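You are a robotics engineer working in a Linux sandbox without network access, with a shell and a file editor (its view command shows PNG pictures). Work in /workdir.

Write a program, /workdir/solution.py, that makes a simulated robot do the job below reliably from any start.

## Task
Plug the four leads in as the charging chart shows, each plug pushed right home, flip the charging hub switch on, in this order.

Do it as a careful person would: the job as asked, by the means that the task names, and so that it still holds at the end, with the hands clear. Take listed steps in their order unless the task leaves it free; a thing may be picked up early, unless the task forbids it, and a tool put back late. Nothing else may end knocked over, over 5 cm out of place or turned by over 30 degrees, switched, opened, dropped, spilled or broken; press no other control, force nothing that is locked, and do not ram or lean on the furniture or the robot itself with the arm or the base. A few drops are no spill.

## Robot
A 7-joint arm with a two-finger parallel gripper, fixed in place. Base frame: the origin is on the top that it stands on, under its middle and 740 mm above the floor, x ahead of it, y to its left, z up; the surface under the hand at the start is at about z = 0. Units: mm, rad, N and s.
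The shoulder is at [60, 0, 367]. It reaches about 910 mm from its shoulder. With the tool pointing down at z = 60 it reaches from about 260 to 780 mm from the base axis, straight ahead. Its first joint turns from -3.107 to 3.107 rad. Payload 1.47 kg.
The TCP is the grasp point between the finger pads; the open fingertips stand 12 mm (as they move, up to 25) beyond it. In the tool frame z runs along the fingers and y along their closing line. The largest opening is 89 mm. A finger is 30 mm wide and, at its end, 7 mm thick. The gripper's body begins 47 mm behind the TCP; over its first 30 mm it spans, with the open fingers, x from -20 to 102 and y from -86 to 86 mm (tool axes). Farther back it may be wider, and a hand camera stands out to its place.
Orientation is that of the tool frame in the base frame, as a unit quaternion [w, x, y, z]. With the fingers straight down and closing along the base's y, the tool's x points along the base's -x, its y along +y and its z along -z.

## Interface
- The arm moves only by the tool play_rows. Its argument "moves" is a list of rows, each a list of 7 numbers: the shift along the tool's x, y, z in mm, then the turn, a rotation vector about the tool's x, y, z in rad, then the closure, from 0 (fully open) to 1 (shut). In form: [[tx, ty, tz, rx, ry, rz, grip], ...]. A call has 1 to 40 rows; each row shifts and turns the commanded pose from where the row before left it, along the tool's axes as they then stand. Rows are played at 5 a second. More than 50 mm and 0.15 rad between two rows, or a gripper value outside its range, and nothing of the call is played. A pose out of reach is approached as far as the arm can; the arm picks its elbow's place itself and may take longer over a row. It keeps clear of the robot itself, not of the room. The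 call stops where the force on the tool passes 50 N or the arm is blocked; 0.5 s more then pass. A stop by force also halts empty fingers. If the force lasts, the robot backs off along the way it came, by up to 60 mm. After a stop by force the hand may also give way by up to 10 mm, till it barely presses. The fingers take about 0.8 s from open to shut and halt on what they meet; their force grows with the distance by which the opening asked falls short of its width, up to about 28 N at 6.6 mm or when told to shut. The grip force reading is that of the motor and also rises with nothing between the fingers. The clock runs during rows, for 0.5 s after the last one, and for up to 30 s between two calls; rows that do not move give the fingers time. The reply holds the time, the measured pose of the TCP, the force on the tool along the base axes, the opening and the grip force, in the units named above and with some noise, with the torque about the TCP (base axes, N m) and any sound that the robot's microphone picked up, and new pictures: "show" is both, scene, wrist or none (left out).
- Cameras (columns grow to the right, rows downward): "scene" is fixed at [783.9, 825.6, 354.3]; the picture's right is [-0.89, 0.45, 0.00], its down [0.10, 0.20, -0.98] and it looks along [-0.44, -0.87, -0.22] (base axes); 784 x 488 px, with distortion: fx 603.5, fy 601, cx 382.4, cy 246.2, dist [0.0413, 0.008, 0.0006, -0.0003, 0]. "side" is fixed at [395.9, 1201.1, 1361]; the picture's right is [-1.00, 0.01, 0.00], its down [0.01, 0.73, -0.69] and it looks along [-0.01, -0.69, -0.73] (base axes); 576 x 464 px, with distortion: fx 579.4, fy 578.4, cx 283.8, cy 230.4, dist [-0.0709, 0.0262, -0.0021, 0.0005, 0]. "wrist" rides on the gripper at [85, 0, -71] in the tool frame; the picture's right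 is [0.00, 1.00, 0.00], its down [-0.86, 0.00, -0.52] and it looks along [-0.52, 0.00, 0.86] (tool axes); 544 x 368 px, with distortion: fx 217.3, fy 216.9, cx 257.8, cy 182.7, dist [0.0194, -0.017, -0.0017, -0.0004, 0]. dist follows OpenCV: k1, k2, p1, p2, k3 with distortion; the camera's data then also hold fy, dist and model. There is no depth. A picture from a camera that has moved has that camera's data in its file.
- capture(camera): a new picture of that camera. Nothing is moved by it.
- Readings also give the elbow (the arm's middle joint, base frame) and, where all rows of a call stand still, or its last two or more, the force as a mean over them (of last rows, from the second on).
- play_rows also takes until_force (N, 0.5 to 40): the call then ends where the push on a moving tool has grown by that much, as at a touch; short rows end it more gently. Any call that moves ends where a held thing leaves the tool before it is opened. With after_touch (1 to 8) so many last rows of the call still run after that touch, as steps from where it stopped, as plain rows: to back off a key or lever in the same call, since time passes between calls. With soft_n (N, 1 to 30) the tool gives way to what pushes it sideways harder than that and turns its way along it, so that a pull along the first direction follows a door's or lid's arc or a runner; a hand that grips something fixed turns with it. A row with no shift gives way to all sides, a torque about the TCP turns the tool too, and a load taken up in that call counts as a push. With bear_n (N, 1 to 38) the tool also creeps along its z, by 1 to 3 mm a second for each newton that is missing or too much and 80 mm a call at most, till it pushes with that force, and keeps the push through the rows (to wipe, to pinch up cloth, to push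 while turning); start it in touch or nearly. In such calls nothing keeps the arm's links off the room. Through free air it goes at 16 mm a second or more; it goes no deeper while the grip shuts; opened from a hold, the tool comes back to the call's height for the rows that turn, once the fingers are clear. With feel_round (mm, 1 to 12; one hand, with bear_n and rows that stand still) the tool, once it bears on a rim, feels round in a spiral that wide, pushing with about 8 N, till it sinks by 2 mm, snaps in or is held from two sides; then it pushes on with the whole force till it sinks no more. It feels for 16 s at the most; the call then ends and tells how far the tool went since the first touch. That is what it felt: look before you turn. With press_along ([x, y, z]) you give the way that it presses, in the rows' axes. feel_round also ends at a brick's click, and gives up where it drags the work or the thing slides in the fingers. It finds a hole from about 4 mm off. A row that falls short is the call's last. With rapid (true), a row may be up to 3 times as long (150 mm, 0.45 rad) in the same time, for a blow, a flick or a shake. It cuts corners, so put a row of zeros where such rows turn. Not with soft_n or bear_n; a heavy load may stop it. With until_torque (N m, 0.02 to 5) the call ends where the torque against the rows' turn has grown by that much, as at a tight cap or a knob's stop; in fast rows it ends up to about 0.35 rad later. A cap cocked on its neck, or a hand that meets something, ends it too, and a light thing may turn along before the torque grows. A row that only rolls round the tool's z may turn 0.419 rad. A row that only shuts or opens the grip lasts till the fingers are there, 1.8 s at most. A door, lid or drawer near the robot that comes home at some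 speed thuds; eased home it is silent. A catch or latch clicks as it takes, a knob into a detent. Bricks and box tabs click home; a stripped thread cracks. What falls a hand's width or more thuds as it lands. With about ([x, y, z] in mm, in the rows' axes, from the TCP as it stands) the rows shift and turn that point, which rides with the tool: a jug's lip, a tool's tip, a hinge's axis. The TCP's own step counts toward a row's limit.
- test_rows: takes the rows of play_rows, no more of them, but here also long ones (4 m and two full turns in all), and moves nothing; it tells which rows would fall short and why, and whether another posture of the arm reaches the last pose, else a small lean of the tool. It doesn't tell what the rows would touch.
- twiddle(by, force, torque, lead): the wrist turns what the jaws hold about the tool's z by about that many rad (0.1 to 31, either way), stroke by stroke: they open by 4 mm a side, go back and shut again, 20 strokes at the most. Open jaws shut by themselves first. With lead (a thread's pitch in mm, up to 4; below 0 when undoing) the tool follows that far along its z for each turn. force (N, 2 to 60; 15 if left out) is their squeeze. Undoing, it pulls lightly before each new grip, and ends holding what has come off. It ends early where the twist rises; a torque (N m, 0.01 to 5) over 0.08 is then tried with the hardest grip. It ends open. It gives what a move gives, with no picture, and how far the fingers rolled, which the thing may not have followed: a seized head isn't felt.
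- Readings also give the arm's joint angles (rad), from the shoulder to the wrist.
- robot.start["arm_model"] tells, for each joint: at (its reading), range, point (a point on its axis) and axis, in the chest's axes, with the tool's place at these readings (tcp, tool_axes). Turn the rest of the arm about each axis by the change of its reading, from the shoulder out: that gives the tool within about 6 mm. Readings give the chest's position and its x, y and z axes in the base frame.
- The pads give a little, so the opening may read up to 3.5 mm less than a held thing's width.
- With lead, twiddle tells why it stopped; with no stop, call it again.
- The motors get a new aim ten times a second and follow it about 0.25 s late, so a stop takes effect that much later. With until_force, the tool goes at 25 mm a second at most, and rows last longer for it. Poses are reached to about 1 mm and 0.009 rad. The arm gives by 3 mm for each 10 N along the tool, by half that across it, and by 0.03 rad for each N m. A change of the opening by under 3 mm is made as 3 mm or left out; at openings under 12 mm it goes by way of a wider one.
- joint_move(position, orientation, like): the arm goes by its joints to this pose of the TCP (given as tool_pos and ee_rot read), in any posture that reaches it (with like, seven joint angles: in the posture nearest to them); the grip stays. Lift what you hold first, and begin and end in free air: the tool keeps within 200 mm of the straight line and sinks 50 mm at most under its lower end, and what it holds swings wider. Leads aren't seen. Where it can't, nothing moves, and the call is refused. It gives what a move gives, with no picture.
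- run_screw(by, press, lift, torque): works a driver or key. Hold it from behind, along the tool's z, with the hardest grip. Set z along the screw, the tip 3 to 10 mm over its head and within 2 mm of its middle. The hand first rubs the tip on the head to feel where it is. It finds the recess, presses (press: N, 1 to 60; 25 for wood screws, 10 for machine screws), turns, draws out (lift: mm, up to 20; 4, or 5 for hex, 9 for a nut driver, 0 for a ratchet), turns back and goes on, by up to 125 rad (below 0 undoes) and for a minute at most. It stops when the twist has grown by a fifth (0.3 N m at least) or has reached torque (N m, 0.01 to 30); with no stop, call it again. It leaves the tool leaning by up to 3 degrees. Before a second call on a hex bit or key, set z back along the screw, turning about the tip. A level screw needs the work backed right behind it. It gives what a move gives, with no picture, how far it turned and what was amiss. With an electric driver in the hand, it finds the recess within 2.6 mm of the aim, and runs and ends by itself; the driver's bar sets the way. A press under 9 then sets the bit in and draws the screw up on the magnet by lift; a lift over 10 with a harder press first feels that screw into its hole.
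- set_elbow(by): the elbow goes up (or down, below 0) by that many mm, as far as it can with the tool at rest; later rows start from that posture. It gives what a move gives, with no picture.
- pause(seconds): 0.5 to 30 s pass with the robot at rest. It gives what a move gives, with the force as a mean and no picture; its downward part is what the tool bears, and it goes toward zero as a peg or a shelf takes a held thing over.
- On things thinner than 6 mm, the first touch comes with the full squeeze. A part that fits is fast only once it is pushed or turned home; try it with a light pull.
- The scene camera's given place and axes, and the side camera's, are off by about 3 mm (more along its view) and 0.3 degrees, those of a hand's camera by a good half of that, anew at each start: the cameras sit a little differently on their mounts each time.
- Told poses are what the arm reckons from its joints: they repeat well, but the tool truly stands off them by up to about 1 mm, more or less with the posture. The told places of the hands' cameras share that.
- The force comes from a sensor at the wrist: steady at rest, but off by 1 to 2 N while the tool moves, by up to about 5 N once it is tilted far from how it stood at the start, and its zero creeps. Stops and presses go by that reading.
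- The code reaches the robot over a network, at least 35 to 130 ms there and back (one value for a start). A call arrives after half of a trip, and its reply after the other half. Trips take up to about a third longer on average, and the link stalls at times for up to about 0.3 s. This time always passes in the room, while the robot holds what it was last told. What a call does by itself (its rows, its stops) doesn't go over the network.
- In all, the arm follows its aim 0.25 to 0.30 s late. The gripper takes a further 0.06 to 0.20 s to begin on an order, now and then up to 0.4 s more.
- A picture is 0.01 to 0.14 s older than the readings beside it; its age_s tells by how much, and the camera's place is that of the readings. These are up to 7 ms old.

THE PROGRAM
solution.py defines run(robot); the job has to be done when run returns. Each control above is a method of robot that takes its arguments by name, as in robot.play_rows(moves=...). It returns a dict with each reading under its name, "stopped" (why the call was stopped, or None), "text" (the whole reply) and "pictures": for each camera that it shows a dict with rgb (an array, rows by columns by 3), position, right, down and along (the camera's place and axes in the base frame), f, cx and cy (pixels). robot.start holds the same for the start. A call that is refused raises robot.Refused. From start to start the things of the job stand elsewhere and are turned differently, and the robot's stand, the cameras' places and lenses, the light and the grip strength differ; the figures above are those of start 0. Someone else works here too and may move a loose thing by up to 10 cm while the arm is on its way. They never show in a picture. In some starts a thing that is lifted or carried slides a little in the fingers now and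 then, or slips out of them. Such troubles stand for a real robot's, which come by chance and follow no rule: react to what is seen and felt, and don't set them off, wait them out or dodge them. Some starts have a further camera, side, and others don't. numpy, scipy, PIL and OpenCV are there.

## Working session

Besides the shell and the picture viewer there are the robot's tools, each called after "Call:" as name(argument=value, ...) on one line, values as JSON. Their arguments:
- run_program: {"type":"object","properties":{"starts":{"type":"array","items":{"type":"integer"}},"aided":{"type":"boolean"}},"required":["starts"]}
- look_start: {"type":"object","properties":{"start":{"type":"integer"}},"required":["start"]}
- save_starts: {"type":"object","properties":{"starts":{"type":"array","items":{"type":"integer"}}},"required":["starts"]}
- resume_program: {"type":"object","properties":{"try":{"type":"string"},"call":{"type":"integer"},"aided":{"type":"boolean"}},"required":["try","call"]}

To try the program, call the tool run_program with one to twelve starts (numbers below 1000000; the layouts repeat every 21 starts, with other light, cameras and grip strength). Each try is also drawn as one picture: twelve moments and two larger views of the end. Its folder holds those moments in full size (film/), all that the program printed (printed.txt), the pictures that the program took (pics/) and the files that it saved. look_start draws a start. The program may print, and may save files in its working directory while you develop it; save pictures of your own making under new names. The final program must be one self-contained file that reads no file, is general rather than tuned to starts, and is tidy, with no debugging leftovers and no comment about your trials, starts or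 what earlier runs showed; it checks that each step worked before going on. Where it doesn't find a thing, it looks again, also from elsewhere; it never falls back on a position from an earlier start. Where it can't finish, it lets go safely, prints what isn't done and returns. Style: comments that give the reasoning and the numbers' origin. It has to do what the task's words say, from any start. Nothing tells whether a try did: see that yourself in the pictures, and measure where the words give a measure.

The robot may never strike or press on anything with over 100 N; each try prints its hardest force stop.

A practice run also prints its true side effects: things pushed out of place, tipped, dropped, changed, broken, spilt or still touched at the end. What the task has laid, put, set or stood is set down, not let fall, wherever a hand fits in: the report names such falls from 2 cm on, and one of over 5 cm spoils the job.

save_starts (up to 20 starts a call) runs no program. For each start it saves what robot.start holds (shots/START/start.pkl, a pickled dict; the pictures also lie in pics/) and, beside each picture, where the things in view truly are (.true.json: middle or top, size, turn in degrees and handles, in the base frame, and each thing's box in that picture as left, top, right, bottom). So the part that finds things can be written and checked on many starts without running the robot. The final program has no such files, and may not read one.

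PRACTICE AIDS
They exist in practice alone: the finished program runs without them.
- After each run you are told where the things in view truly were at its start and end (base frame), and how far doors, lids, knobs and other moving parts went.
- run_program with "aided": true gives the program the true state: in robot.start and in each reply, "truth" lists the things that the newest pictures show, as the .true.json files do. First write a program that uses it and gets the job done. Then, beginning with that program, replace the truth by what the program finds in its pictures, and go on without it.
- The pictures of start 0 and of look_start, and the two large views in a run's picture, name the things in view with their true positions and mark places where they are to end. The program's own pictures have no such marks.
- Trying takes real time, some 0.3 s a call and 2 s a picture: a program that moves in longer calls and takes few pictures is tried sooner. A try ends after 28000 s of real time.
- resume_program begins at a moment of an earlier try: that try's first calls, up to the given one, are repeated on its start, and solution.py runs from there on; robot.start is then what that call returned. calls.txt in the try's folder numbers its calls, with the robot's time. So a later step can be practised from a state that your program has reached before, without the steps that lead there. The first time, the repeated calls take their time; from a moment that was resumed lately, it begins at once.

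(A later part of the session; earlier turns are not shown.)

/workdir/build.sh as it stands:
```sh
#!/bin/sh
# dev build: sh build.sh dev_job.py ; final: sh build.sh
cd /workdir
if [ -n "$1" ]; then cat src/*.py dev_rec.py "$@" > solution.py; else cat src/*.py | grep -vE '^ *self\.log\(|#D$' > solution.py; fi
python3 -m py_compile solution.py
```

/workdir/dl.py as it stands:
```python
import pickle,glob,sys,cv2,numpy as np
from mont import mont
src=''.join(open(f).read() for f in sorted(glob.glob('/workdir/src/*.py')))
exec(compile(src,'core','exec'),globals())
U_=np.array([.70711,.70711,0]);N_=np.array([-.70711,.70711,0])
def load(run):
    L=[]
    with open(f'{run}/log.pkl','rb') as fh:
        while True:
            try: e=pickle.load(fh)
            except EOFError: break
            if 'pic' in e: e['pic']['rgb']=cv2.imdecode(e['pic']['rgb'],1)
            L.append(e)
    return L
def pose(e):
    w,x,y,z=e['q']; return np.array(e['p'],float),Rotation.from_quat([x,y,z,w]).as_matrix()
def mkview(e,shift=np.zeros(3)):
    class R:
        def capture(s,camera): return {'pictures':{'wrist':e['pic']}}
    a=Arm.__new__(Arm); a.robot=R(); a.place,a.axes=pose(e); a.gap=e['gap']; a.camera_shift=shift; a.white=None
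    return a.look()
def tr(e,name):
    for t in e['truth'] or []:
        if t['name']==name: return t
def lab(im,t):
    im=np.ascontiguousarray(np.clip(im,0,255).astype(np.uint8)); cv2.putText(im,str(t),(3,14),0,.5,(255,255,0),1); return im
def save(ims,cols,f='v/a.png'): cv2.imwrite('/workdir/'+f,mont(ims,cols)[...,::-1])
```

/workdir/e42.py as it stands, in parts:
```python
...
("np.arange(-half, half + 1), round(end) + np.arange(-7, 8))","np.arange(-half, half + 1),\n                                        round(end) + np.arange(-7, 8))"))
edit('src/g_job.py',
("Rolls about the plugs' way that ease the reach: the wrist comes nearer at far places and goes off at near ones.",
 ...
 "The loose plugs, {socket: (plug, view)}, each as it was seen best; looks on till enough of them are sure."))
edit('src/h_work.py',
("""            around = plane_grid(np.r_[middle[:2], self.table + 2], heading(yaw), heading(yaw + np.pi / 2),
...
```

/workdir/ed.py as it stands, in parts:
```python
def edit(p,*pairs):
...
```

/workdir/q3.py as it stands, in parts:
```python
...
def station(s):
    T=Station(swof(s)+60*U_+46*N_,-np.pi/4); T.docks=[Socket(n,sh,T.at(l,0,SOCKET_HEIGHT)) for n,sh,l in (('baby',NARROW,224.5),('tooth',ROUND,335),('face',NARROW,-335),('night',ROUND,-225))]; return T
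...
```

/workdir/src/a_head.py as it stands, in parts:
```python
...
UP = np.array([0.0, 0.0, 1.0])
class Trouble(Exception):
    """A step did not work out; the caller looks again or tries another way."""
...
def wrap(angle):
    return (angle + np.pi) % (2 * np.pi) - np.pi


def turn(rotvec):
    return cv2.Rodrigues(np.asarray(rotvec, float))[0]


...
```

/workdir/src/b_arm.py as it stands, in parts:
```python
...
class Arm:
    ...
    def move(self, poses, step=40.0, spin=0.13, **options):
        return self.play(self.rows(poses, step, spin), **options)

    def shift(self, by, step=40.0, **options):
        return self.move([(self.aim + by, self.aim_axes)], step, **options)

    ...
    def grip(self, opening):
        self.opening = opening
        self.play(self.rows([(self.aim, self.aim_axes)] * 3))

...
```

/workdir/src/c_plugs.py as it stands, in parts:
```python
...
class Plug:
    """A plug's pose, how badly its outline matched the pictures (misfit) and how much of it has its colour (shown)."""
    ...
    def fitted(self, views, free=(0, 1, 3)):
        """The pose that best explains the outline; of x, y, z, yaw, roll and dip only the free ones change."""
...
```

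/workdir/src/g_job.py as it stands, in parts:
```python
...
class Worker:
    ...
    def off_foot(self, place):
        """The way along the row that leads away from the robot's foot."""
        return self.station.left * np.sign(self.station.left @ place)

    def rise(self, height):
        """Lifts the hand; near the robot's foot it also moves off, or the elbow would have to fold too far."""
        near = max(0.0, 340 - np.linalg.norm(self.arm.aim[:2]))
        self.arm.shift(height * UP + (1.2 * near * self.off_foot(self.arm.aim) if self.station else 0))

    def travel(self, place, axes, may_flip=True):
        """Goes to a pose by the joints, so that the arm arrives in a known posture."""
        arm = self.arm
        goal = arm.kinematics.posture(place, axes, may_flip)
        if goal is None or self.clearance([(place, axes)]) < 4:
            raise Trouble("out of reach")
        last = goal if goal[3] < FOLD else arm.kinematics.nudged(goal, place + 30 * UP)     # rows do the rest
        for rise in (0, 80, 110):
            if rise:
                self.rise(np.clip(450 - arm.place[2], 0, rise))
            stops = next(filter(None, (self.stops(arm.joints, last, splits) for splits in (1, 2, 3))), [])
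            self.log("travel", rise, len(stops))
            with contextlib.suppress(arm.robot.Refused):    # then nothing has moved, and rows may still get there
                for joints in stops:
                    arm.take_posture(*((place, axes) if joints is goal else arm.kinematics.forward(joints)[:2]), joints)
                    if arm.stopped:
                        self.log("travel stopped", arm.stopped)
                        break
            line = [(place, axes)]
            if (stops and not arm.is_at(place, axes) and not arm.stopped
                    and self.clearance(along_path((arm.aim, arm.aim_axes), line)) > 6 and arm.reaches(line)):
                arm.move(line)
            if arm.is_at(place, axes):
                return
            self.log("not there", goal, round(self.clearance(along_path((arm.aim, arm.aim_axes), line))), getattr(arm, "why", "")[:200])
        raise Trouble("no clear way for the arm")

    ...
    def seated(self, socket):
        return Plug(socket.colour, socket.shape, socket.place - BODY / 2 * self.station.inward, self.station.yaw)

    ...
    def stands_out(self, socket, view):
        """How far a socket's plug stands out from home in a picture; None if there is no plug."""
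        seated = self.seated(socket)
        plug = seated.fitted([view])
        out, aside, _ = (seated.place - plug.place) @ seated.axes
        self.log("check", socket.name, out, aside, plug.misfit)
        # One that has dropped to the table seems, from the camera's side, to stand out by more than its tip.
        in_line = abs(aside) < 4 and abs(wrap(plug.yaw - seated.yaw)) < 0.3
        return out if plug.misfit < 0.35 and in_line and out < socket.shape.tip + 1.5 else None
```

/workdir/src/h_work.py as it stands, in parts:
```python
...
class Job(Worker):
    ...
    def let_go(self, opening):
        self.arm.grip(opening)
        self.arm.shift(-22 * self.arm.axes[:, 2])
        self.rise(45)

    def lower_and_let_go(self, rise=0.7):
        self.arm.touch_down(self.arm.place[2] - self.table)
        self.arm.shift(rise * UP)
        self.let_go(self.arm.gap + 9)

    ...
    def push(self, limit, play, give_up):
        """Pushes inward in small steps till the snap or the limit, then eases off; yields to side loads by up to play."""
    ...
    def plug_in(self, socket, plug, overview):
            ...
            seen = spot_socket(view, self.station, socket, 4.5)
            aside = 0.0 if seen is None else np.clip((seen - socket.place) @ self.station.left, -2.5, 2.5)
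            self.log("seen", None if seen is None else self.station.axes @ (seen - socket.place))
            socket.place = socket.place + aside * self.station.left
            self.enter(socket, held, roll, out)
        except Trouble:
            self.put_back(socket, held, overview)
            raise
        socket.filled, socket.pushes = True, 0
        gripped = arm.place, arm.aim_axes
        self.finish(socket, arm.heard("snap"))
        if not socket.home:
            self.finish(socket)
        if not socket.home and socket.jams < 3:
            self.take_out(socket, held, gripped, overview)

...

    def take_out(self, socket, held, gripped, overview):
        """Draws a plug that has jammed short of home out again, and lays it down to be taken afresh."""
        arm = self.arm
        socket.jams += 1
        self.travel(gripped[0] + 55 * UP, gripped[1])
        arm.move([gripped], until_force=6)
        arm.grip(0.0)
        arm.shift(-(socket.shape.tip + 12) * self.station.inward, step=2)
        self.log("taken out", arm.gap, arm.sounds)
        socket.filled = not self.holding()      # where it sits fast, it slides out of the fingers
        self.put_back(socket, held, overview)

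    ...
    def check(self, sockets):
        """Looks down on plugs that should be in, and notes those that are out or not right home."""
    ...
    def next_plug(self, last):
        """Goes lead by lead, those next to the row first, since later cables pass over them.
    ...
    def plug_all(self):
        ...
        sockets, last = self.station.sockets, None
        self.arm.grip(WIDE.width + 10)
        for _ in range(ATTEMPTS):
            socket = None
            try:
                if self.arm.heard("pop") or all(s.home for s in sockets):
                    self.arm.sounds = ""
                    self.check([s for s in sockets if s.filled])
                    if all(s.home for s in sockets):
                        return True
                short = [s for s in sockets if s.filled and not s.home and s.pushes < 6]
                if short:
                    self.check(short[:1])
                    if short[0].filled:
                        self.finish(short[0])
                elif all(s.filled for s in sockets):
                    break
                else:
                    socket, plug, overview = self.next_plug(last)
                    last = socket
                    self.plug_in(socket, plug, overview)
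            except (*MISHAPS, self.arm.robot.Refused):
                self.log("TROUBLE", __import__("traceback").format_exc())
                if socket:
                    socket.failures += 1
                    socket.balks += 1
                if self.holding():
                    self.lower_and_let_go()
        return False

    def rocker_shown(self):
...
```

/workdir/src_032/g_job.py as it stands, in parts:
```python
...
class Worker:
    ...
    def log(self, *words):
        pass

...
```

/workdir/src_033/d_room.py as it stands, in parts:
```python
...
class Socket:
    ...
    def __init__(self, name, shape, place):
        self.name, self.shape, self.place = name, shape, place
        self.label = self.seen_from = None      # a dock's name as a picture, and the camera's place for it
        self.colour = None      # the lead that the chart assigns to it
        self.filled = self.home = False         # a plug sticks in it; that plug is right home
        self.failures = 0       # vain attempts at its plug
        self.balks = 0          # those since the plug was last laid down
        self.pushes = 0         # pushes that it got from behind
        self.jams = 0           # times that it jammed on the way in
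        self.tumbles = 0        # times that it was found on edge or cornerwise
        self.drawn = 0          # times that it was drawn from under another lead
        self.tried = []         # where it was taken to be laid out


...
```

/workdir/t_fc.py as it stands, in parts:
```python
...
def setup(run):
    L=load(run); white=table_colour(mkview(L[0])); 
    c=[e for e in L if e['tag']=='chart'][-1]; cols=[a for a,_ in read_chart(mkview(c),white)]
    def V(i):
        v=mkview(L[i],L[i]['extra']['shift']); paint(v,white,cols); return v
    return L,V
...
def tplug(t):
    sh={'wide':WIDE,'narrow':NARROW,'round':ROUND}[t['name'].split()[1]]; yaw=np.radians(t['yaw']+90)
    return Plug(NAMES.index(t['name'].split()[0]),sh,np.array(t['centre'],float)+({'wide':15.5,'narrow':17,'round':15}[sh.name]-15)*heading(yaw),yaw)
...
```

View /workdir/runs/033_start104/film.png

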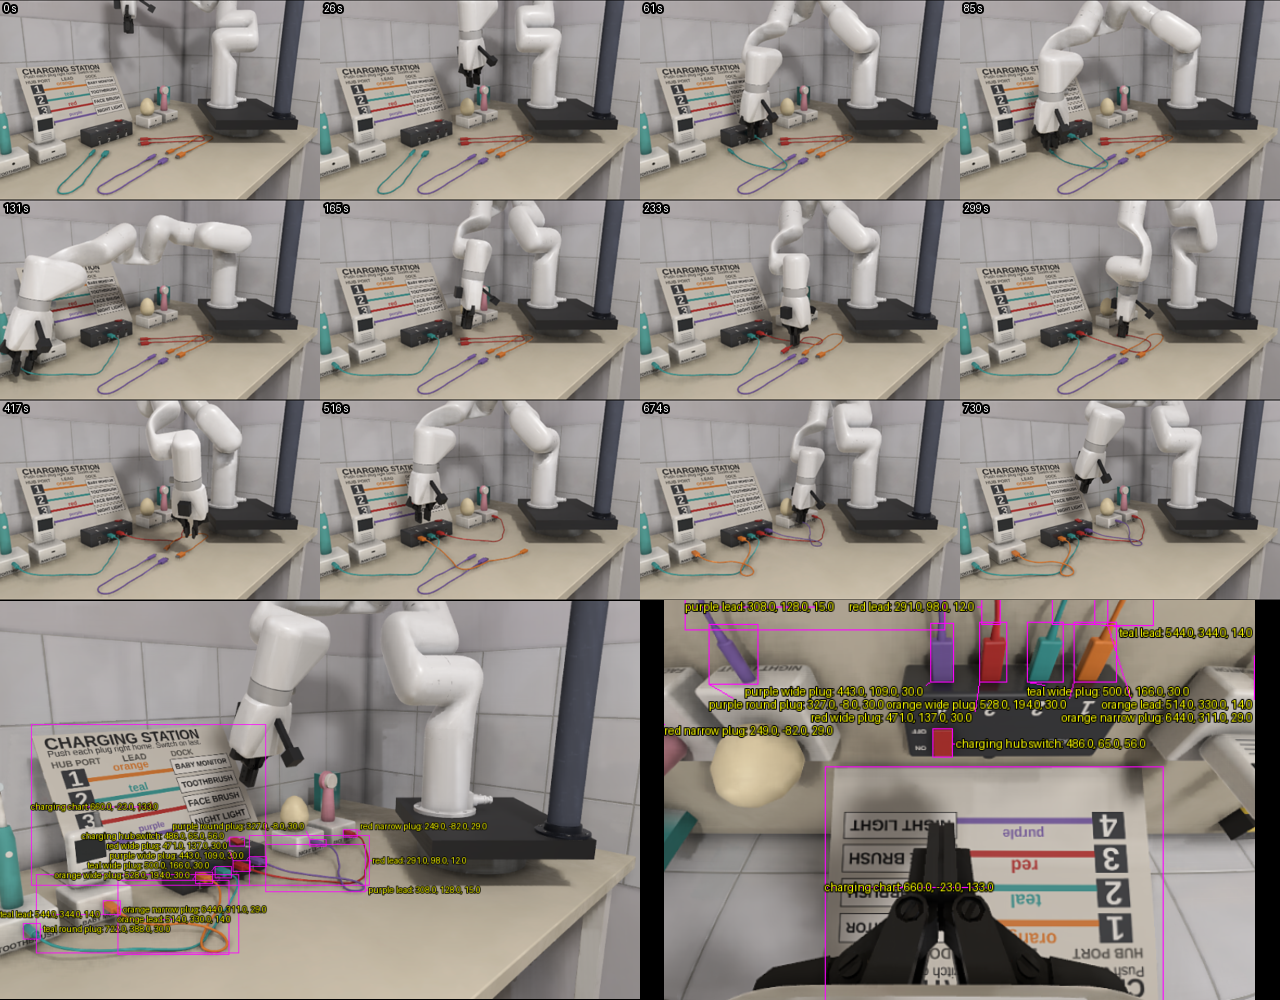

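```bash
cd /workdir && cat > m33.py <<'E'
import numpy as np
U=np.array([.70711,.70711]);N=np.array([-.70711,.70711])
# switch; port1..4; baby, tooth, face, night
D={100:[(522,-41),(563,88),(535,60),(506,31),(478,3),(679,205),(758,282),(283,-191),(362,-114)],
101:[(522,-41),(563,88),(535,59),(506,31),(477,3),(679,205),(758,282),(283,-191),(362,-114)],
102:[(522,-41),(563,88),(535,60),(505,31),(478,3),(678,205),(757,282),(283,-191),(362,-114)],
103:[(486.5,-5.5),(527,124),(500,95),(471,66),(443,38),(644,241),(722,317),(248,-155),(326,-78)],
104:[(486.5,65),(528,194),(500,166),(471,137),(443,109),(644,311),(722,388),(249,-82),(327,-8)],
105:[(522,-41),(563,88),(535,59),(506,31),(478,3),(679,205),(758,282),(283,-191),(362,-114)],
106:[(557,-76),(599,52),(571,25),(542,-4),(514,-33),(713,169),(792,247),(319,-225),(397,-149)],
107:[(557,-6),(598,123),(570,95),(542,66),(514,38),(715,241),(793,317),(319,-155),(397,-79)],
108:[(522,-41),(563,88),(535,59),(506,31),(478,3),(679,205),(758,282),(283,-190),(362,-114)],
109:[(557,65),(599,194),(570,166),(542,137),(514,109),(714,311),(792,388),(319,-84),(397,-8)],
110:[(486.5,136),(528,264),(500,236),(471,208),(442,179),(643,382),(722,458),(248,-13),(326,63)],
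111:[(592.5,-41),(634,88),(606,60),(577,31),(548,2),(749,205),(828,282),(354,-191),(433,-114)]}
for s,v in D.items():
    v=np.array(v,float); d=v[1:]-v[0]
    print(s,'out',(d@N-46).round(1),'left',(d@U-60).round(0))
E
python3 m33.py; python3 - <<'E'
import cv2,numpy as np
ims=[cv2.resize(cv2.imread(f'/workdir/runs/033_start104/pics/{k}_wrist.png'),None,fx=1.5,fy=1.5,interpolation=cv2.INTER_CUBIC) for k in (611,614,629,645)]
cv2.imwrite('/workdir/v/a.png',np.vstack([np.hstack(ims[:2]),np.hstack(ims[2:])]))
E
```

```text
100 out [16.2 16.2 16.2 16.2 16.9 15.5 16.9 15.5] left [  60.   21.  -20.  -60.  225.  335. -335. -225.]
101 out [16.2 15.5 16.2 16.9 16.9 15.5 16.9 15.5] left [  60.   20.  -20.  -61.  225.  335. -335. -225.]
102 out [16.2 16.2 16.9 16.2 17.6 16.2 16.9 15.5] left [  60.   21.  -21.  -60.  224.  335. -335. -225.]
103 out [16.9 15.5 15.5 15.5 16.9 15.5 16.9 16.2] left [  60.   21.  -20.  -60.  226.  335. -334. -225.]
104 out [15.9 15.9 15.9 15.9 16.6 15.9 18.  15.2] left [  61.   21.  -20.  -60.  225.  335. -332. -224.]
105 out [16.2 15.5 16.2 16.2 16.9 15.5 16.9 15.5] left [  60.   20.  -20.  -60.  225.  335. -335. -225.]
106 out [14.8 15.5 15.5 14.8 16.9 16.2 16.9 15.5] left [  60.   21.  -20.  -60.  224.  335. -334. -225.]
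107 out [16.2 16.2 15.5 15.5 16.9 15.5 16.9 15.5] left [  60.   21.  -20.  -59.  226.  335. -334. -225.]
108 out [16.2 15.5 16.2 16.2 16.9 15.5 17.6 15.5] left [  60.   20.  -20.  -60.  225.  335. -334. -225.]
109 out [15.5 16.2 15.5 15.5 16.9 16.2 16.9 15.5] left [  61.   21.  -20.  -59.  225.  335. -334. -225.]
110 out [15.2 15.2 15.9 15.9 17.3 15.2 17.3 15.9] left [  60.   20.  -20.  -61.  225.  334. -334. -225.]
111 out [15.9 15.9 15.9 15.9 17.3 15.9 16.6 15.2] left [  61.   21.  -20.  -61.  225.  335. -335. -224.]
```

View /workdir/v/a.png

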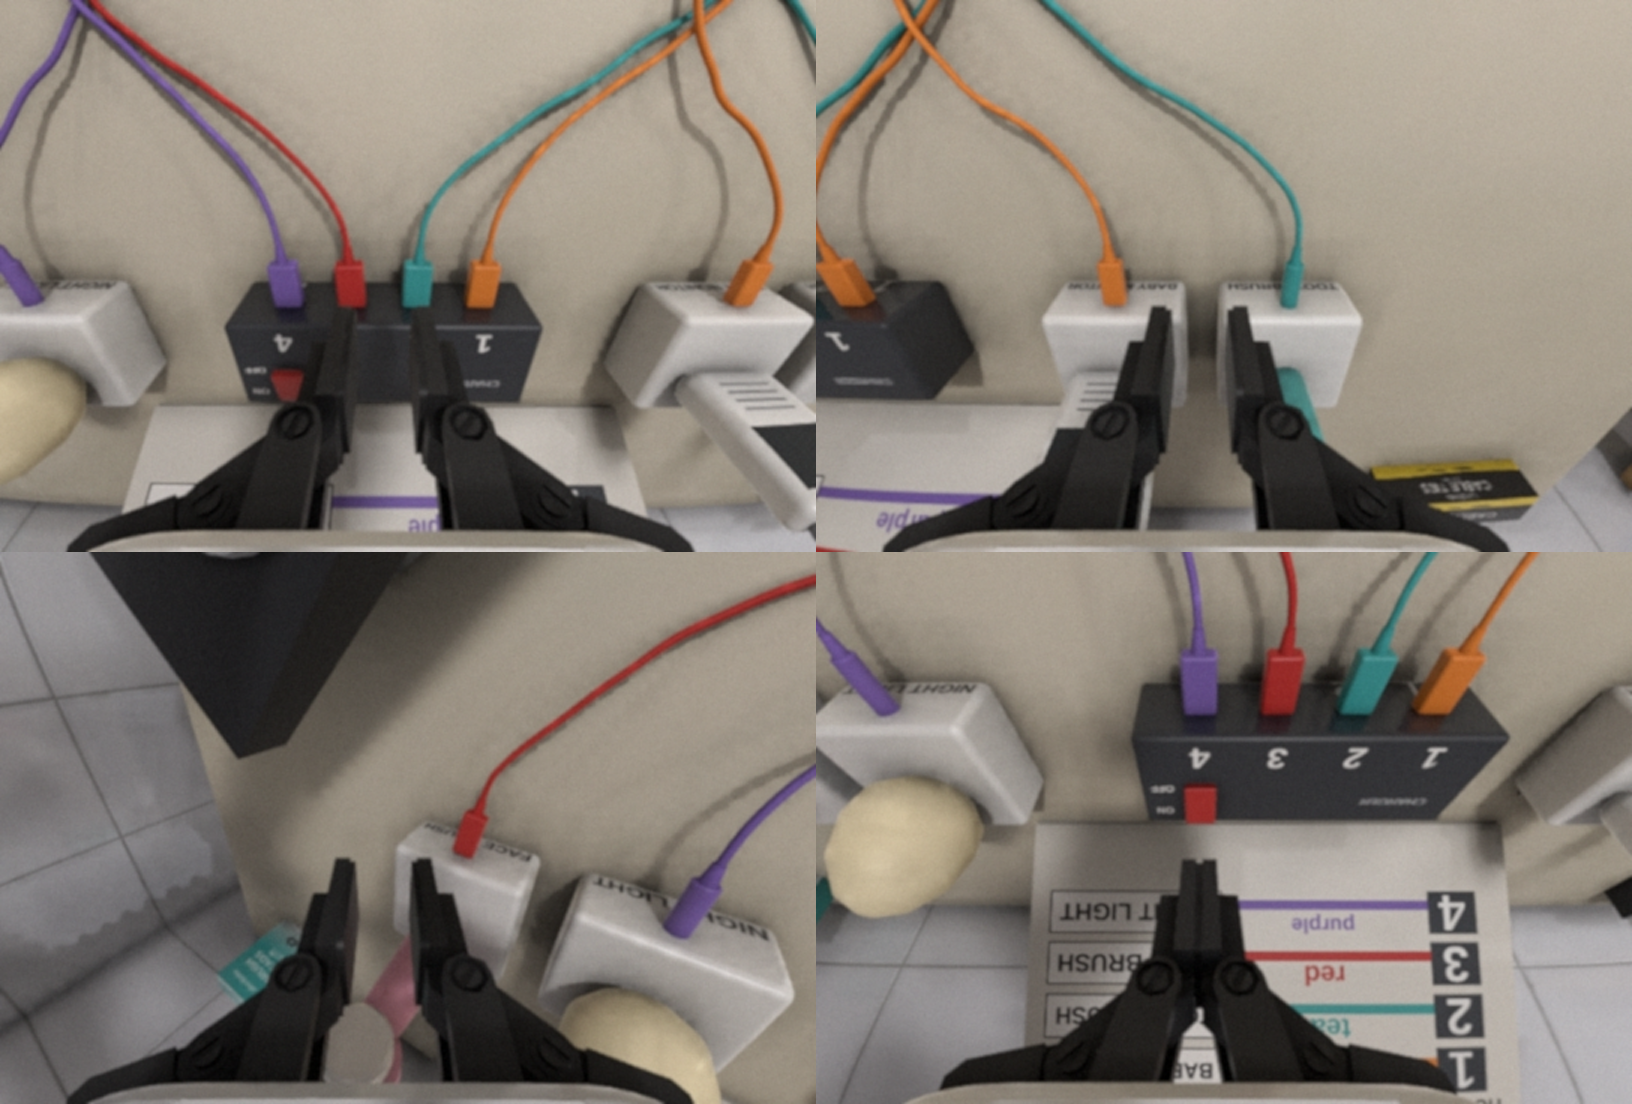

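```bash
cd /workdir && cat > ask.py <<'E'
import pickle,glob,sys,numpy as np
for d in sorted(glob.glob('runs/020_*')+glob.glob('runs/021_*')+glob.glob('runs/030_*')):
    H={}
    try: fh=open(d+'/log.pkl','rb')
    except OSError: continue
    while True:
        try: e=pickle.load(fh)
        except EOFError: break
        for t in e.get('truth') or []:
            if t['name'].endswith('plug') and 27<t['centre'][2]<33 and e['tag'] not in('lifted','ready'):
                H.setdefault(t['name'],[]).append((e['n'],(t['yaw']+135+90)%180-90))
    for k,v in H.items():
        if abs(v[-1][1])>=5:
            ch=[v[0]]+[b for a,b in zip(v,v[1:]) if abs(b[1]-a[1])>=2]
            print(d[5:],k,ch[-6:],'end',v[-1])
E
python3 ask.py
```

```text
020_start44 red narrow plug [(219, -1.0), (286, -12.0), (298, -15.0)] end (670, -17.0)
021_start55 orange narrow plug [(543, 3.0), (651, 6.0)] end (677, 6.0)
021_start59 teal wide plug [(206, 0.0), (332, -5.0)] end (883, -5.0)
021_start62 red narrow plug [(400, 0.0), (570, -5.0)] end (1344, -5.0)
030_start76 red wide plug [(58, 0.0), (585, 4.0), (771, 0.0), (893, 5.0)] end (993, 5.0)
030_start76 orange narrow plug [(323, 0.0), (422, 2.0), (664, 6.0)] end (993, 6.0)
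```

```bash
cd /workdir && awk '$1>=196 && $1<=300' runs/020_start44/dev.txt | grep -vE "push|travel" | cut -c1-150 | head -50; python3 - <<'E'
import cv2,numpy as np,glob,json,os
fs=sorted(glob.glob('/workdir/runs/033_start104/pics/*_wrist.png'))
print([ (os.path.basename(f)[:3], np.round(json.load(open(f[:-3]+'json'))['position']).astype(int).tolist()) for f in fs if json.load(open(f[:-3]+'json'))['position'][1]<60 and json.load(open(f[:-3]+'json'))['position'][0]<330])
E
```

```text
 196  221.0 route -101.81 -0.0 10 [0.0 0.0 0.0]
 198  237.7 pic 34 ready
 198  237.7 true [0.75 0.28 0.48] 3 
 198  237.7 slide [-3.0 -1.0] 14.0
 198  237.7 seen [-0.5 -0.0 -1.5]
 201  240.2 try 0 0 30.4
 210  248.2 finish face True
 216  256.1 refused [-0.58 -0.63 1.04 2.81 2.34 -0.29 -0.19] [-0.76 -0.46 0.93 2.6 2.76 -0.62 0.07] it found no way there; nothing moved
 219  259.0 pic 35 survey
 219  259.0 next port1 {'port1': 90, 'baby': 180, 'port4': 101, 'night': 131}
 223  267.3 pic 36 top
 223  267.3 top <orange wide [-138.  227.] yaw 45 mis 0.04 | err [-0.1 -0.6  0.1] tilt 90 z [0.0, 10.0]>
 226  269.1 pic 37 side
 229  271.6 pic 38 side
 229  271.6 stereo <orange wide [-139.  228.] yaw 45 mis 0.09 roll 0 dip 1 up -1.4 | err [-0.4 -0.4 -1.5] tilt 90 z [0.0, 10.0]>
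 229  271.6 litter [0.27 0.27]
 233  275.3 pic 39 hover
 233  275.3 hover <orange wide [-139.  228.] yaw 46 mis 0.03 | err [-0.8 -0.2  0.1] tilt 90 z [0.0, 10.0]>
 234  275.3 route -91.16 0.0 10 [0.0 0.0 0.0]
 238  281.8 touch [-0.4 0.5 -0.15] [0.6 0.5 1.3] STOP 6: the force on the tool 
 240  284.1 gap 16.8 0.0
 242  286.7 pic 40 lifted
 242  286.7 true [0.73 -0.53 0.4] 0 
 242  286.7 slide [0.0 1.0] 16.8
 243  286.7 route -91.1 0.0 10 [0.0 0.0 0.0]
 245  299.9 pic 41 ready
 245  299.9 true [1.2 -0.1 0.56] 0 
 245  299.9 slide [-1.0 -2.0] 17.2
 245  299.9 seen [0.0 0.0 -1.0]
 247  301.6 try 0 0 33.71
 258  311.4 finish port1 True
 263  316.5 pic 42 survey
 263  316.5 next baby {'baby': -115, 'port4': 101, 'night': 132}
 266  320.1 pic 43 top
 266  320.1 top <orange narrow [-173.  131.] yaw -58 mis 0.02 | err [-1.8  0.1 -0.4] tilt 90 z [0.0, 9.0]>
 269  321.8 pic 44 side
 272  324.4 pic 45 side
 272  324.4 stereo <orange narrow [-173.  131.] yaw -58 mis 0.04 roll 0 dip -0 up -0.3 | err [-2.   0.2 -0.7] tilt 90 z [0.0, 9.0]>
 272  324.4 litter [0.0 0.0]
 274  327.3 pic 46 hover
 274  327.3 hover <orange narrow [-173.  132.] yaw -58 mis 0.02 | err [-2.7 -0.1 -0.4] tilt 90 z [0.0, 9.0]>
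 275  327.3 route 13.39 0.0 10 [0.0 0.0 0.0]
 279  332.9 touch [0.07 -0.41 -0.6] [0.7 0.2 0.9] STOP 6: the force on the tool 
 281  335.0 gap 14.0 0.0
 283  337.6 pic 47 lifted
 283  337.6 true [1.26 0.3 -0.15] 0 
 283  337.6 slide [-2.0 -2.0] 14.0
 284  337.6 route 13.31 0.0 10 [0.0 0.0 0.0]
 285  346.1 STOP 7: the force on the tool  [0.7 -1.8 -0.3]
 286  346.1 pic 48 trouble
[('338', [173, -9, 113]), ('629', [212, 31, 200])]
```

```bash
cd /workdir && cat > t_ask.py <<'E'
from t_fc import *
R=[]
for run in sorted(glob.glob('runs/030_*'))+['runs/020_start44','runs/021_start55']:
    L,V=setup(run)
    for i,e in enumerate(L):
        if e['tag']!='check': continue
        v=V(i)
        for t in e['truth']:
            if t['name'].endswith('plug') and 27<t['centre'][2]<33:
                p=tplug(t); ty=(t['yaw']+135+90)%180-90
                if np.abs((p.middle-v.place)@U_)>130: continue
                q=Plug(p.colour,p.shape,np.r_[p.middle[:2],29.8],-np.pi/4).fitted([v])
                if q.misfit<0.35: R.append((run[5:],i,t['name'][:-5],ty,round(np.degrees(wrap(q.yaw+np.pi/4)),1),round(q.misfit,2)))
e=np.array([r[4]-r[3] for r in R]); print(len(R),e.mean(),e.std())
for r in R:
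    if abs(r[3])>=4 or abs(r[4])>=4 or abs(r[4]-r[3])>2.5: print(r)
E
python3 t_ask.py
```

```text
122 0.013114754098360685 0.8590836539804577
('030_start64', 77, 'red wide', 4.0, np.float64(4.4), np.float64(0.03))
('030_start68', 136, 'red narrow', -3.0, np.float64(-4.4), np.float64(0.02))
('030_start76', 128, 'orange wide', 4.0, np.float64(3.0), np.float64(0.07))
('030_start76', 128, 'red wide', 4.0, np.float64(5.3), np.float64(0.07))
('030_start76', 129, 'orange wide', 4.0, np.float64(3.2), np.float64(0.09))
('030_start76', 129, 'red wide', 4.0, np.float64(4.6), np.float64(0.08))
('030_start76', 130, 'red wide', 4.0, np.float64(5.5), np.float64(0.07))
('030_start76', 131, 'orange narrow', 6.0, np.float64(6.6), np.float64(0.05))
('030_start76', 181, 'orange wide', 4.0, np.float64(2.3), np.float64(0.1))
('030_start76', 181, 'purple wide', 4.0, np.float64(5.0), np.float64(0.21))
('030_start76', 181, 'red wide', 5.0, np.float64(5.6), np.float64(0.05))
('030_start76', 182, 'orange narrow', 6.0, np.float64(5.2), np.float64(0.05))
('030_start76', 183, 'purple round', 4.0, np.float64(0.4), np.float64(0.02))
('030_start78', 85, 'red wide', 4.0, np.float64(5.0), np.float64(0.06))
('030_start80', 103, 'teal wide', -4.0, np.float64(-5.2), np.float64(0.06))
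('030_start82', 77, 'purple wide', 3.0, np.float64(4.5), np.float64(0.2))
('020_start44', 101, 'red narrow', -17.0, np.float64(-17.0), np.float64(0.02))
('021_start55', 102, 'teal wide', 4.0, np.float64(3.0), np.float64(0.07))
('021_start55', 103, 'orange narrow', 6.0, np.float64(6.0), np.float64(0.04))
```

```bash
cd /workdir && grep -n "capture" runs/033_start104/calls.txt | tail -8; tail -3 runs/033_start104/calls.txt
```

```text
531:531 646.5 s capture
540:540 657.9 s capture
543:543 668.1 s capture
561:561 685.3 s capture
564:564 689.7 s capture
578:578 711.6 s capture
582:582 716.6 s capture
594:594 729.3 s capture
593 729.1 s play_rows
594 729.3 s capture
595 730.5 s play_rows
```

```bash
cd /workdir && cat > e43.py <<'E'
from ed import edit
edit('src/d_room.py',
("""        self.failures = 0 ""","""        self.askew = False      # a tug on its cable has turned that plug in the socket
        self.gripped = None     # the tool's pose that pushed it in
        self.failures = 0 """),
("""        self.tumbles = 0 ""","""        self.squarings = 0      # times that it was squared up in the socket
        self.tumbles = 0 """))
edit('src/g_job.py',
(("    def rise(self","    def travel("),'''    def upward(self, place, height):
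        """The way up from a place; near the robot's foot it also leads off, or the elbow would have to fold too far."""
        near = max(0.0, 340 - np.linalg.norm(place[:2]))
        return height * UP + (1.2 * near * self.off_foot(place) if self.station else 0)

    def rise(self, height):
        self.arm.shift(self.upward(self.arm.aim, height))

'''),
('''        """How far a socket's plug stands out from home in a picture; None if there is no plug."""''',
 '''        """How far a socket's plug stands out from home in a picture, None if there is none; notes if it is askew."""'''),
("""        in_line = abs(aside) < 4 and abs(wrap(plug.yaw - seated.yaw)) < 0.3
        return out if plug.misfit < 0.35 and in_line and out < socket.shape.tip + 1.5 else None
""","""        turned = abs(wrap(plug.yaw - seated.yaw))
        if plug.misfit > 0.35 or abs(aside) > 4 or turned > 0.45 or out > socket.shape.tip + 1.5:
            return None
        socket.askew = turned > 0.1     # a cable's own spring turns a plug by up to 0.07, and this is read to 0.02
        return out
"""),
('''        self.log("check", socket.name, out, aside, plug.misfit)''','''        self.log("check", socket.name, out, aside, plug.misfit, np.degrees(wrap(plug.yaw - seated.yaw)))'''))
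edit('src/h_work.py',
("""        socket.filled, socket.pushes = True, 0
        gripped = arm.place, arm.aim_axes
""","""        socket.filled, socket.pushes, socket.gripped = True, 0, (arm.place, arm.aim_axes)
"""),
("self.take_out(socket, held, gripped, overview)","self.take_out(socket, held, overview)"),
(("    def take_out(","        arm.shift(-(socket.shape.tip + 12)"),'''    def take_again(self, socket, spare):
        """Shuts the fingers on a plug in its socket, as they held it when it went in."""
        arm, (place, axes) = self.arm, socket.gripped
        above = place - 25 * axes[:, 2]
        self.travel(above + self.upward(above, 40), axes)
        arm.grip(socket.shape.width + 2 * spare)
        if not arm.move([(above, axes), (place - 1.5 * self.station.inward, axes)], until_force=6):
            self.let_go(arm.opening)
            raise Trouble("the fingers did not get round the plug")
        arm.grip(0.0)

    def square_up(self, socket):
        """Straightens a plug that sits askew between the pads, and presses it against its seat once more."""
        socket.squarings += 1
        self.take_again(socket, 10.0)
        self.push(12.0, 0.0, lambda push: False)
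        self.let_go(socket.shape.width + 9)

    def take_out(self, socket, held, overview):
        """Draws a plug that has jammed short of home out again, and lays it down to be taken afresh."""
        arm = self.arm
        socket.jams += 1
        self.take_again(socket, 4.5)
'''),
("""                    if all(s.home for s in sockets):
                        return True
                short = [s for s in sockets if s.filled and not s.home and s.pushes < 6]
                if short:
                    self.check(short[:1])
                    if short[0].filled:
                        self.finish(short[0])
                elif all(s.filled for s in sockets):
                    break
                else:
                    socket, plug, overview = self.next_plug(last)
                    last = socket
                    self.plug_in(socket, plug, overview)
""","""                short = [s for s in sockets if s.filled and not s.home and s.pushes < 6]
                askew = [s for s in sockets if s.home and s.askew and s.squarings < 2]
                if short:
                    self.check(short[:1])
                    if short[0].filled:
                        self.finish(short[0])
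                elif not all(s.filled for s in sockets):
                    socket, plug, overview = self.next_plug(last)
                    last = socket
                    self.plug_in(socket, plug, overview)
                elif askew:
                    self.square_up(askew[0])
                else:
                    break
"""),
("""                    self.lower_and_let_go()
        return False
""","""                    self.lower_and_let_go()
        return all(s.home for s in sockets)
"""))
E
python3 e43.py && sed -n '/def plug_all/,/return all(s.home/p' src/h_work.py && cat > x11.py <<'E'
_f=Job.finish
def finish(s,socket,snapped=False):      # dev: turn each plug askew after its snap
    if snapped:
        a=s.arm; R=turn([0,0,0.2*(-1)**int(np.random.rand()*2)]); c=socket.place
        a.move([(c+R@(a.aim-c),R@a.aim_axes)],step=2,spin=.03,until_force=12); s.log('skewed',a.force,a.stopped,a.sounds)
    return _f(s,socket,snapped)
Job.finish=finish
_q=Job.square_up
def square_up(s,so): s.log('square',so.name); _q(s,so)
Job.square_up=square_up
E
sh build.sh dev_job.py x11.py
```

```text
    def plug_all(self):
        """True once all eight plugs have snapped home and are seen to be so."""
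        sockets, last = self.station.sockets, None
        self.arm.grip(WIDE.width + 10)
        for _ in range(ATTEMPTS):
            socket = None
            try:
                if self.arm.heard("pop") or all(s.home for s in sockets):
                    self.arm.sounds = ""
                    self.check([s for s in sockets if s.filled])
                short = [s for s in sockets if s.filled and not s.home and s.pushes < 6]
                askew = [s for s in sockets if s.home and s.askew and s.squarings < 2]
                if short:
                    self.check(short[:1])
                    if short[0].filled:
                        self.finish(short[0])
                elif not all(s.filled for s in sockets):
                    socket, plug, overview = self.next_plug(last)
                    last = socket
                    self.plug_in(socket, plug, overview)
                elif askew:
                    self.square_up(askew[0])
                else:
                    break
            except (*MISHAPS, self.arm.robot.Refused):
                self.log("TROUBLE", __import__("traceback").format_exc())
                if socket:
                    socket.failures += 1
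                    socket.balks += 1
                if self.holding():
                    self.lower_and_let_go()
        return all(s.home for s in sockets)
```

Call:
run_program(starts=[104,110,111,103], aided=true)

```text
start 104: the program ran to its end; ended at 834 s after 648 calls; force stops 0; side effects: none; picture: runs/034_start104/film.png
truly, at the start (base frame, mm): teal lead middle [550.0, 387.0, 2.0]; teal wide plug middle [506.0, 265.0, 5.0], turned 170.0 degrees; teal round plug middle [549.0, 257.0, 6.0], turned 170.0 degrees; orange lead middle [191.0, 167.0, 3.0]; orange wide plug middle [261.0, 276.0, 5.0], turned -42.0 degrees; orange narrow plug middle [292.0, 246.0, 5.0], turned -46.0 degrees; purple lead middle [420.0, 406.0, 2.0]; purple wide plug middle [322.0, 321.0, 5.0], turned 141.0 degrees; purple round plug middle [356.0, 293.0, 6.0], turned 141.0 degrees; red lead middle [255.0, 136.0, 3.0]; red wide plug middle [380.0, 178.0, 5.0], turned -75.0 degrees; red narrow plug middle [382.0, 134.0, 5.0], turned -82.0 degrees; charging hub switch middle [487.0, 65.0, 56.0], turned to -0.0 degrees (shut 0.0, open 20.0); charging chart middle [660.0, -23.0, 133.0], turned -135.0 degrees
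truly, at the end (base frame, mm): teal lead middle [545.0, 346.0, 13.0]; teal wide plug middle [499.0, 165.0, 30.0], turned -135.0 degrees; teal round plug middle [722.0, 388.0, 30.0], turned -135.0 degrees; orange lead middle [531.0, 334.0, 13.0]; orange wide plug middle [528.0, 196.0, 30.0], turned -140.0 degrees; orange narrow plug middle [642.0, 312.0, 30.0], turned -134.0 degrees; purple lead middle [303.0, 125.0, 14.0]; purple wide plug middle [440.0, 109.0, 30.0], turned -129.0 degrees; purple round plug middle [325.0, -9.0, 30.0], turned -131.0 degrees; red lead middle [312.0, 99.0, 14.0]; red wide plug middle [470.0, 139.0, 30.0], turned -136.0 degrees; red narrow plug middle [248.0, -83.0, 29.0], turned -140.0 degrees; charging hub switch middle [486.0, 65.0, 56.0], turned to 20.0 degrees (shut 0.0, open 20.0); charging chart middle [660.0, -23.0, 133.0], turned -135.0 degrees
truly, parts that move: charging hub switch turns from 0 (shut) to 20 (open) degrees: -0 at the start, -0 to 20 on the way, 20 at the end
True [] 3

start 110: the program ran to its end; ended at 878 s after 667 calls; force stops 0; side effects: none; picture: runs/034_start110/film.png
truly, at the start (base frame, mm): teal lead middle [535.0, 504.0, 2.0]; teal wide plug middle [489.0, 385.0, 5.0], turned 165.0 degrees; teal round plug middle [530.0, 372.0, 6.0], turned 169.0 degrees; orange lead middle [335.0, 253.0, 7.0]; orange wide plug middle [449.0, 320.0, 5.0], turned -82.0 degrees; orange narrow plug middle [454.0, 276.0, 5.0], turned -82.0 degrees; purple lead middle [457.0, 523.0, 2.0]; purple wide plug middle [365.0, 429.0, 5.0], turned 135.0 degrees; purple round plug middle [396.0, 410.0, 6.0], turned 148.0 degrees; red lead middle [277.0, 182.0, 2.0]; red wide plug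 middle [357.0, 285.0, 5.0], turned -47.0 degrees; red narrow plug middle [386.0, 252.0, 5.0], turned -47.0 degrees; charging hub switch middle [487.0, 136.0, 56.0], turned to -0.0 degrees (shut 0.0, open 20.0)
truly, at the end (base frame, mm): teal lead middle [542.0, 416.0, 13.0]; teal wide plug middle [499.0, 238.0, 30.0], turned -137.0 degrees; teal round plug middle [721.0, 460.0, 30.0], turned -135.0 degrees; orange lead middle [506.0, 394.0, 16.0]; orange wide plug middle [526.0, 265.0, 30.0], turned -133.0 degrees; orange narrow plug middle [643.0, 383.0, 29.0], turned -135.0 degrees; purple lead middle [294.0, 154.0, 13.0]; purple wide plug middle [442.0, 181.0, 30.0], turned -135.0 degrees; purple round plug middle [326.0, 63.0, 30.0], turned -133.0 degrees; red lead middle [300.0, 168.0, 15.0]; red wide plug middle [471.0, 208.0, 30.0], turned -135.0 degrees; red narrow plug middle [249.0, -12.0, 30.0], turned -142.0 degrees; charging hub switch middle [486.0, 136.0, 56.0], turned to 20.0 degrees (shut 0.0, open 20.0); charging chart middle [723.0, 130.0, 133.0], turned -136.0 degrees
truly, parts that move: charging hub switch turns from 0 (shut) to 20 (open) degrees: -0 at the start, -0 to 20 on the way, 20 at the end
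True [] 1

start 111: the program ran to its end; ended at 717 s after 563 calls; force stops 0; side effects: none; picture: runs/034_start111/film.png
truly, at the start (base frame, mm): teal lead middle [753.0, 218.0, 2.0]; teal wide plug middle [646.0, 157.0, 5.0], turned 116.0 degrees; teal round plug middle [665.0, 117.0, 6.0], turned 116.0 degrees; orange lead middle [350.0, 146.0, 2.0]; orange wide plug middle [453.0, 226.0, 5.0], turned -62.0 degrees; orange narrow plug middle [473.0, 186.0, 5.0], turned -62.0 degrees; purple lead middle [586.0, 245.0, 2.0]; purple wide plug middle [513.0, 137.0, 5.0], turned 155.0 degrees; purple round plug middle [552.0, 119.0, 6.0], turned 155.0 degrees; red lead middle [311.0, -79.0, 2.0]; red wide plug middle [431.0, -30.0, 5.0], turned -77.0 degrees; red narrow plug middle [440.0, -73.0, 5.0], turned -77.0 degrees; charging hub switch middle [593.0, -41.0, 56.0], turned to -0.0 degrees (shut 0.0, open 20.0); brush head box middle [390.0, -546.0, 55.0], turned -147.0 degrees
truly, at the end (base frame, mm): teal lead middle [650.0, 238.0, 11.0]; teal wide plug middle [605.0, 61.0, 30.0], turned -137.0 degrees; teal round plug middle [828.0, 283.0, 30.0], turned -135.0 degrees; orange lead middle [636.0, 222.0, 21.0]; orange wide plug middle [633.0, 89.0, 30.0], turned -135.0 degrees; orange narrow plug middle [749.0, 206.0, 30.0], turned -135.0 degrees; purple lead middle [409.0, 19.0, 15.0]; purple wide plug middle [547.0, 3.0, 30.0], turned -130.0 degrees; purple round plug middle [431.0, -114.0, 30.0], turned -132.0 degrees; red lead middle [395.0, -14.0, 13.0]; red wide plug middle [575.0, 31.0, 30.0], turned -130.0 degrees; red narrow plug middle [354.0, -191.0, 30.0], turned -135.0 degrees; charging hub switch middle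 [592.0, -41.0, 56.0], turned to 20.0 degrees (shut 0.0, open 20.0); charging chart middle [842.0, -46.0, 133.0], turned -137.0 degrees
truly, parts that move: charging hub switch turns from 0 (shut) to 20 (open) degrees: -0 at the start, -0 to 20 on the way, 20 at the end
True [] 3

start 103: the program ran to its end; ended at 809 s after 568 calls; force stops 0; side effects: none; picture: runs/034_start103/film.png
truly, at the start (base frame, mm): teal lead middle [672.0, 309.0, 2.0]; teal wide plug middle [560.0, 241.0, 5.0], turned 131.0 degrees; teal round plug middle [589.0, 208.0, 6.0], turned 131.0 degrees; orange lead middle [394.0, 52.0, 2.0]; orange wide plug middle [420.0, 180.0, 5.0], turned -21.0 degrees; orange narrow plug middle [460.0, 163.0, 5.0], turned -21.0 degrees; purple lead middle [366.0, 384.0, 2.0]; purple wide plug middle [310.0, 266.0, 5.0], turned 164.0 degrees; purple round plug middle [352.0, 254.0, 6.0], turned 164.0 degrees; red lead middle [273.0, -70.0, 2.0]; red wide plug middle [287.0, 60.0, 5.0], turned -16.0 degrees; red narrow plug middle [329.0, 47.0, 5.0], turned -16.0 degrees; charging hub switch middle [487.0, -6.0, 56.0], turned to -0.0 degrees (shut 0.0, open 20.0); brush head box middle [284.0, -510.0, 55.0], turned -147.0 degrees; charging chart middle [663.0, -104.0, 133.0], turned -136.0 degrees
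truly, at the end (base frame, mm): teal lead middle [546.0, 275.0, 14.0]; teal wide plug middle [499.0, 96.0, 30.0], turned -136.0 degrees; teal round plug middle [723.0, 318.0, 31.0], turned -138.0 degrees; orange lead middle [506.0, 254.0, 16.0]; orange wide plug middle [526.0, 123.0, 30.0], turned -133.0 degrees; orange narrow plug middle [642.0, 241.0, 30.0], turned -134.0 degrees; purple lead middle [307.0, 56.0, 15.0]; purple wide plug middle [443.0, 38.0, 30.0], turned -135.0 degrees; purple round plug middle [325.0, -79.0, 30.0], turned -132.0 degrees; red lead middle [292.0, 22.0, 13.0]; red wide plug middle [471.0, 66.0, 30.0], turned -135.0 degrees; red narrow plug middle [247.0, -155.0, 29.0], turned -134.0 degrees; charging hub switch middle [486.0, -5.0, 56.0], turned to 20.0 degrees (shut 0.0, open 20.0); charging chart middle [663.0, -104.0, 133.0], turned -136.0 degrees
truly, parts that move: charging hub switch turns from 0 (shut) to 20 (open) degrees: -0 at the start, -0 to 20 on the way, 20 at the end
True [] 1
```

```bash
cd /workdir; sh build.sh; for s in 104 110; do echo "== $s"; awk '/ square /{on=1} on' runs/034_start$s/dev.txt | grep -E "square|TROUBLE|push|HARD|pop" | cut -c1-110 | head -40; done; grep -c " square " runs/034_*/dev.txt; grep -h skewed runs/034_start110/dev.txt | cut -c1-90; grep -h " check " runs/034_start110/dev.txt | grep -v pic | awk '{printf "%s %s/%s/%s  ", $4,$5,$6,$8} NR%8==0{print ""}'
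```

```text
== 104
 560  720.9 square baby
 568  735.3   push 27.2 [-0.85 0.28 0.1] [0.07 0.1] 
 569  736.1   push 27.2 [-2.68 3.25 2.3] [0.07 0.2] 
 570  736.9   push 27.1 [-2.0 5.0 2.1] [-0.07 0.3] 
 571  737.6   push 27.0 [-3.8 7.2 3.2] [-0.0 0.4] 
 572  738.4   push 26.8 [-4.6 10.0 4.0] [-0.0 0.5] 
 573  739.2   push 26.8 [-7.7 12.7 6.7] [0.14 0.5] 
 597  770.5 square port2
 603  780.9   push 26.6 [-0.5 -0.07 -0.2] [0.0 0.0] 
 604  781.6   push 26.6 [-1.34 3.32 0.5] [-0.07 0.1] 
 605  782.4   push 26.4 [-1.6 6.6 0.9] [-0.14 0.3] 
 606  783.2   push 26.4 [-1.6 8.4 1.1] [-0.14 0.4] 
 607  784.0   push 26.1 [-2.9 11.8 3.7] [-0.14 0.4] 
 608  784.8   push 24.3 [-3.7 12.2 4.6] [0.21 0.5] 
== 110
 506  662.4 square port3
 512  674.5   push 27.4 [0.21 0.49 -0.3] [-0.14 0.2] 
 513  675.4   push 27.3 [-0.98 3.12 0.7] [-0.07 0.3] 
 514  676.2   push 27.2 [-1.5 6.6 3.0] [-0.14 0.4] 
 515  677.1   push 26.4 [-1.9 8.1 3.0] [0.14 0.2] 
 516  678.0   push 25.3 [-1.0 9.9 2.5] [0.13 0.1] 
 517  678.9   push 25.1 [-1.8 12.5 3.0] [0.13 0.2] 
 537  703.3 square baby
 545  718.0   push 26.6 [0.64 0.35 -0.3] [0.0 0.0] 
 546  718.9   push 26.6 [-1.4 2.55 0.6] [0.0 0.1] 
 547  719.8   push 26.5 [-1.5 5.2 0.9] [-0.0 0.2] 
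 548  720.7   push 26.4 [-3.2 7.3 1.6] [0.07 0.3] 
 549  721.6   push 26.3 [-4.5 10.5 3.5] [-0.0 0.4] 
 550  722.4   push 26.3 [-6.2 12.4 4.4] [0.07 0.4] 
 571  749.8 square face
 579  762.6 TROUBLE the fingers did not get round the plug
 595  784.3 square port4
 601  795.2   push 26.3 [-1.2 0.78 0.1] [-0.07 0.1] 
 602  796.0   push 26.6 [-0.8 4.7 0.0] [0.07 0.0] 
 603  796.9   push 26.6 [-1.9 7.0 0.8] [0.14 0.1] 
 604  797.8   push 26.4 [-1.4 10.5 0.6] [-0.0 0.3] 
 605  798.7   push 26.3 [-2.1 14.6 2.8] [-0.14 0.3] 
 625  824.8 square face
 633  838.1 TROUBLE the fingers did not get round the plug
runs/034_start103/dev.txt:3
runs/034_start104/dev.txt:2
runs/034_start110/dev.txt:5
runs/034_start111/dev.txt:2
  51   66.4 skewed [-2.2 2.4 -1.3] None heard: snap
 119  136.9 skewed [-5.7 -2.8 1.3] None heard: snap
 190  227.7 skewed [-3.9 1.5 0.7] None heard: snap
 231  273.6 skewed [-1.6 2.2 -4.3] None heard: snap
 313  392.9 skewed [0.3 4.3 -1.3] None heard: snap
 384  492.1 skewed [0.9 7.2 -3.5] None heard: snap
 449  589.4 skewed [-5.7 1.1 18.9] STOP 1: the force on the tool  heard: snap
 487  637.6 skewed [-2.0 3.0 -3.6] None heard: snap
port1 1.97/-0.58/2.1  port2 2.42/-1.08/-1.73  port3 2.51/-0.73/5.9  port4 1.62/-0.98/5.83  baby 0.61/-1.0/9.45  tooth -0.98/-0.8/0.01  face 1.87/-1.36/-7.69  night -0.14/-0.66/1.45  
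port1 1.45/-0.49/2.05  port2 2.16/-0.89/-1.8  port3 0.06/-1.18/1.09  port4 1.27/-0.46/5.56  baby 1.25/-0.31/9.58  tooth -0.33/0.2/-0.13  face 2.07/-1.03/-8.0  night 0.13/-0.23/1.76  
port1 1.34/-0.12/1.75  port2 2.17/-0.58/-1.85  port3 0.11/-0.96/1.25  port4 0.75/-0.1/5.66  baby 1.1/-1.19/-0.84  tooth -0.66/-0.3/0.01  face 2.06/-1.01/-8.13  night 0.0/-0.15/1.58  
port1 1.22/-0.24/1.78  port2 1.61/-0.64/-1.81  port3 -0.55/-0.95/0.92  port4 0.92/-0.31/5.78  baby 1.65/-1.22/-0.9  tooth -0.04/0.01/-0.16  face 2.1/-1.19/-7.82  night 0.12/-0.34/1.6  
port1 1.07/-0.15/1.61  port2 1.68/-0.58/-2.13  port3 -0.27/-0.94/1.13  port4 -0.0/-0.87/1.68  baby 0.76/-1.1/-0.9  tooth -0.91/-0.35/-0.01  face 2.04/-1.48/-7.89  night 0.2/-0.69/1.62  
port1 1.18/-0.27/1.56  port2 1.44/-0.62/-1.99  port3 -0.72/-0.9/1.13  port4 0.63/-0.8/1.36  baby 1.2/-1.14/-0.85  tooth -0.58/-0.18/-0.18  face 1.84/-0.79/-7.8  night -0.13/0.0/1.68  
```

```bash
cd /workdir && awk '$1>=570 && $1<=581' runs/034_start110/dev.txt | cut -c1-250; sed -n 571,580p runs/034_start110/calls.txt; grep -E "route|finish face" runs/034_start110/dev.txt | grep -B2 "finish face"; cat > solution.py <<'E'
def run(robot):
    print(robot.start['text'][:900])
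    robot.capture(camera='wrist')
E
```

```text
 571  749.8 pic 92 check
 571  749.8 check face 2.06 -1.01 0.02 -8.13
 571  749.8 check night 0.0 -0.15 0.03 1.58
 571  749.8 square face
 571  749.8 travel 0 1
 579  762.6 TROUBLE the fingers did not get round the plug
 579  762.6 travel 0 1
 581  765.5 pic 93 check
 581  765.5 check port1 1.22 -0.24 0.08 1.78
 581  765.5 check port2 1.61 -0.64 0.07 -1.81
 581  765.5 check port3 -0.55 -0.95 0.05 0.92
 581  765.5 check port4 0.92 -0.31 0.11 5.78
 581  765.5 travel 0 2
571 749.9 s capture
572 751.4 s joint_move
573 751.5 s test_rows
574 752.4 s play_rows
575 753.8 s play_rows
576 759.2 s play_rows
577 760.5 s play_rows
578 761.3 s play_rows
579 762.6 s play_rows
580 765.5 s joint_move
 429  554.2 route -80.83 -0.0 10 [0.0 0.0 0.0]
 438  566.0 route -80.96 -0.0 10 [0.0 0.0 0.0]
 449  589.4 finish face True
```

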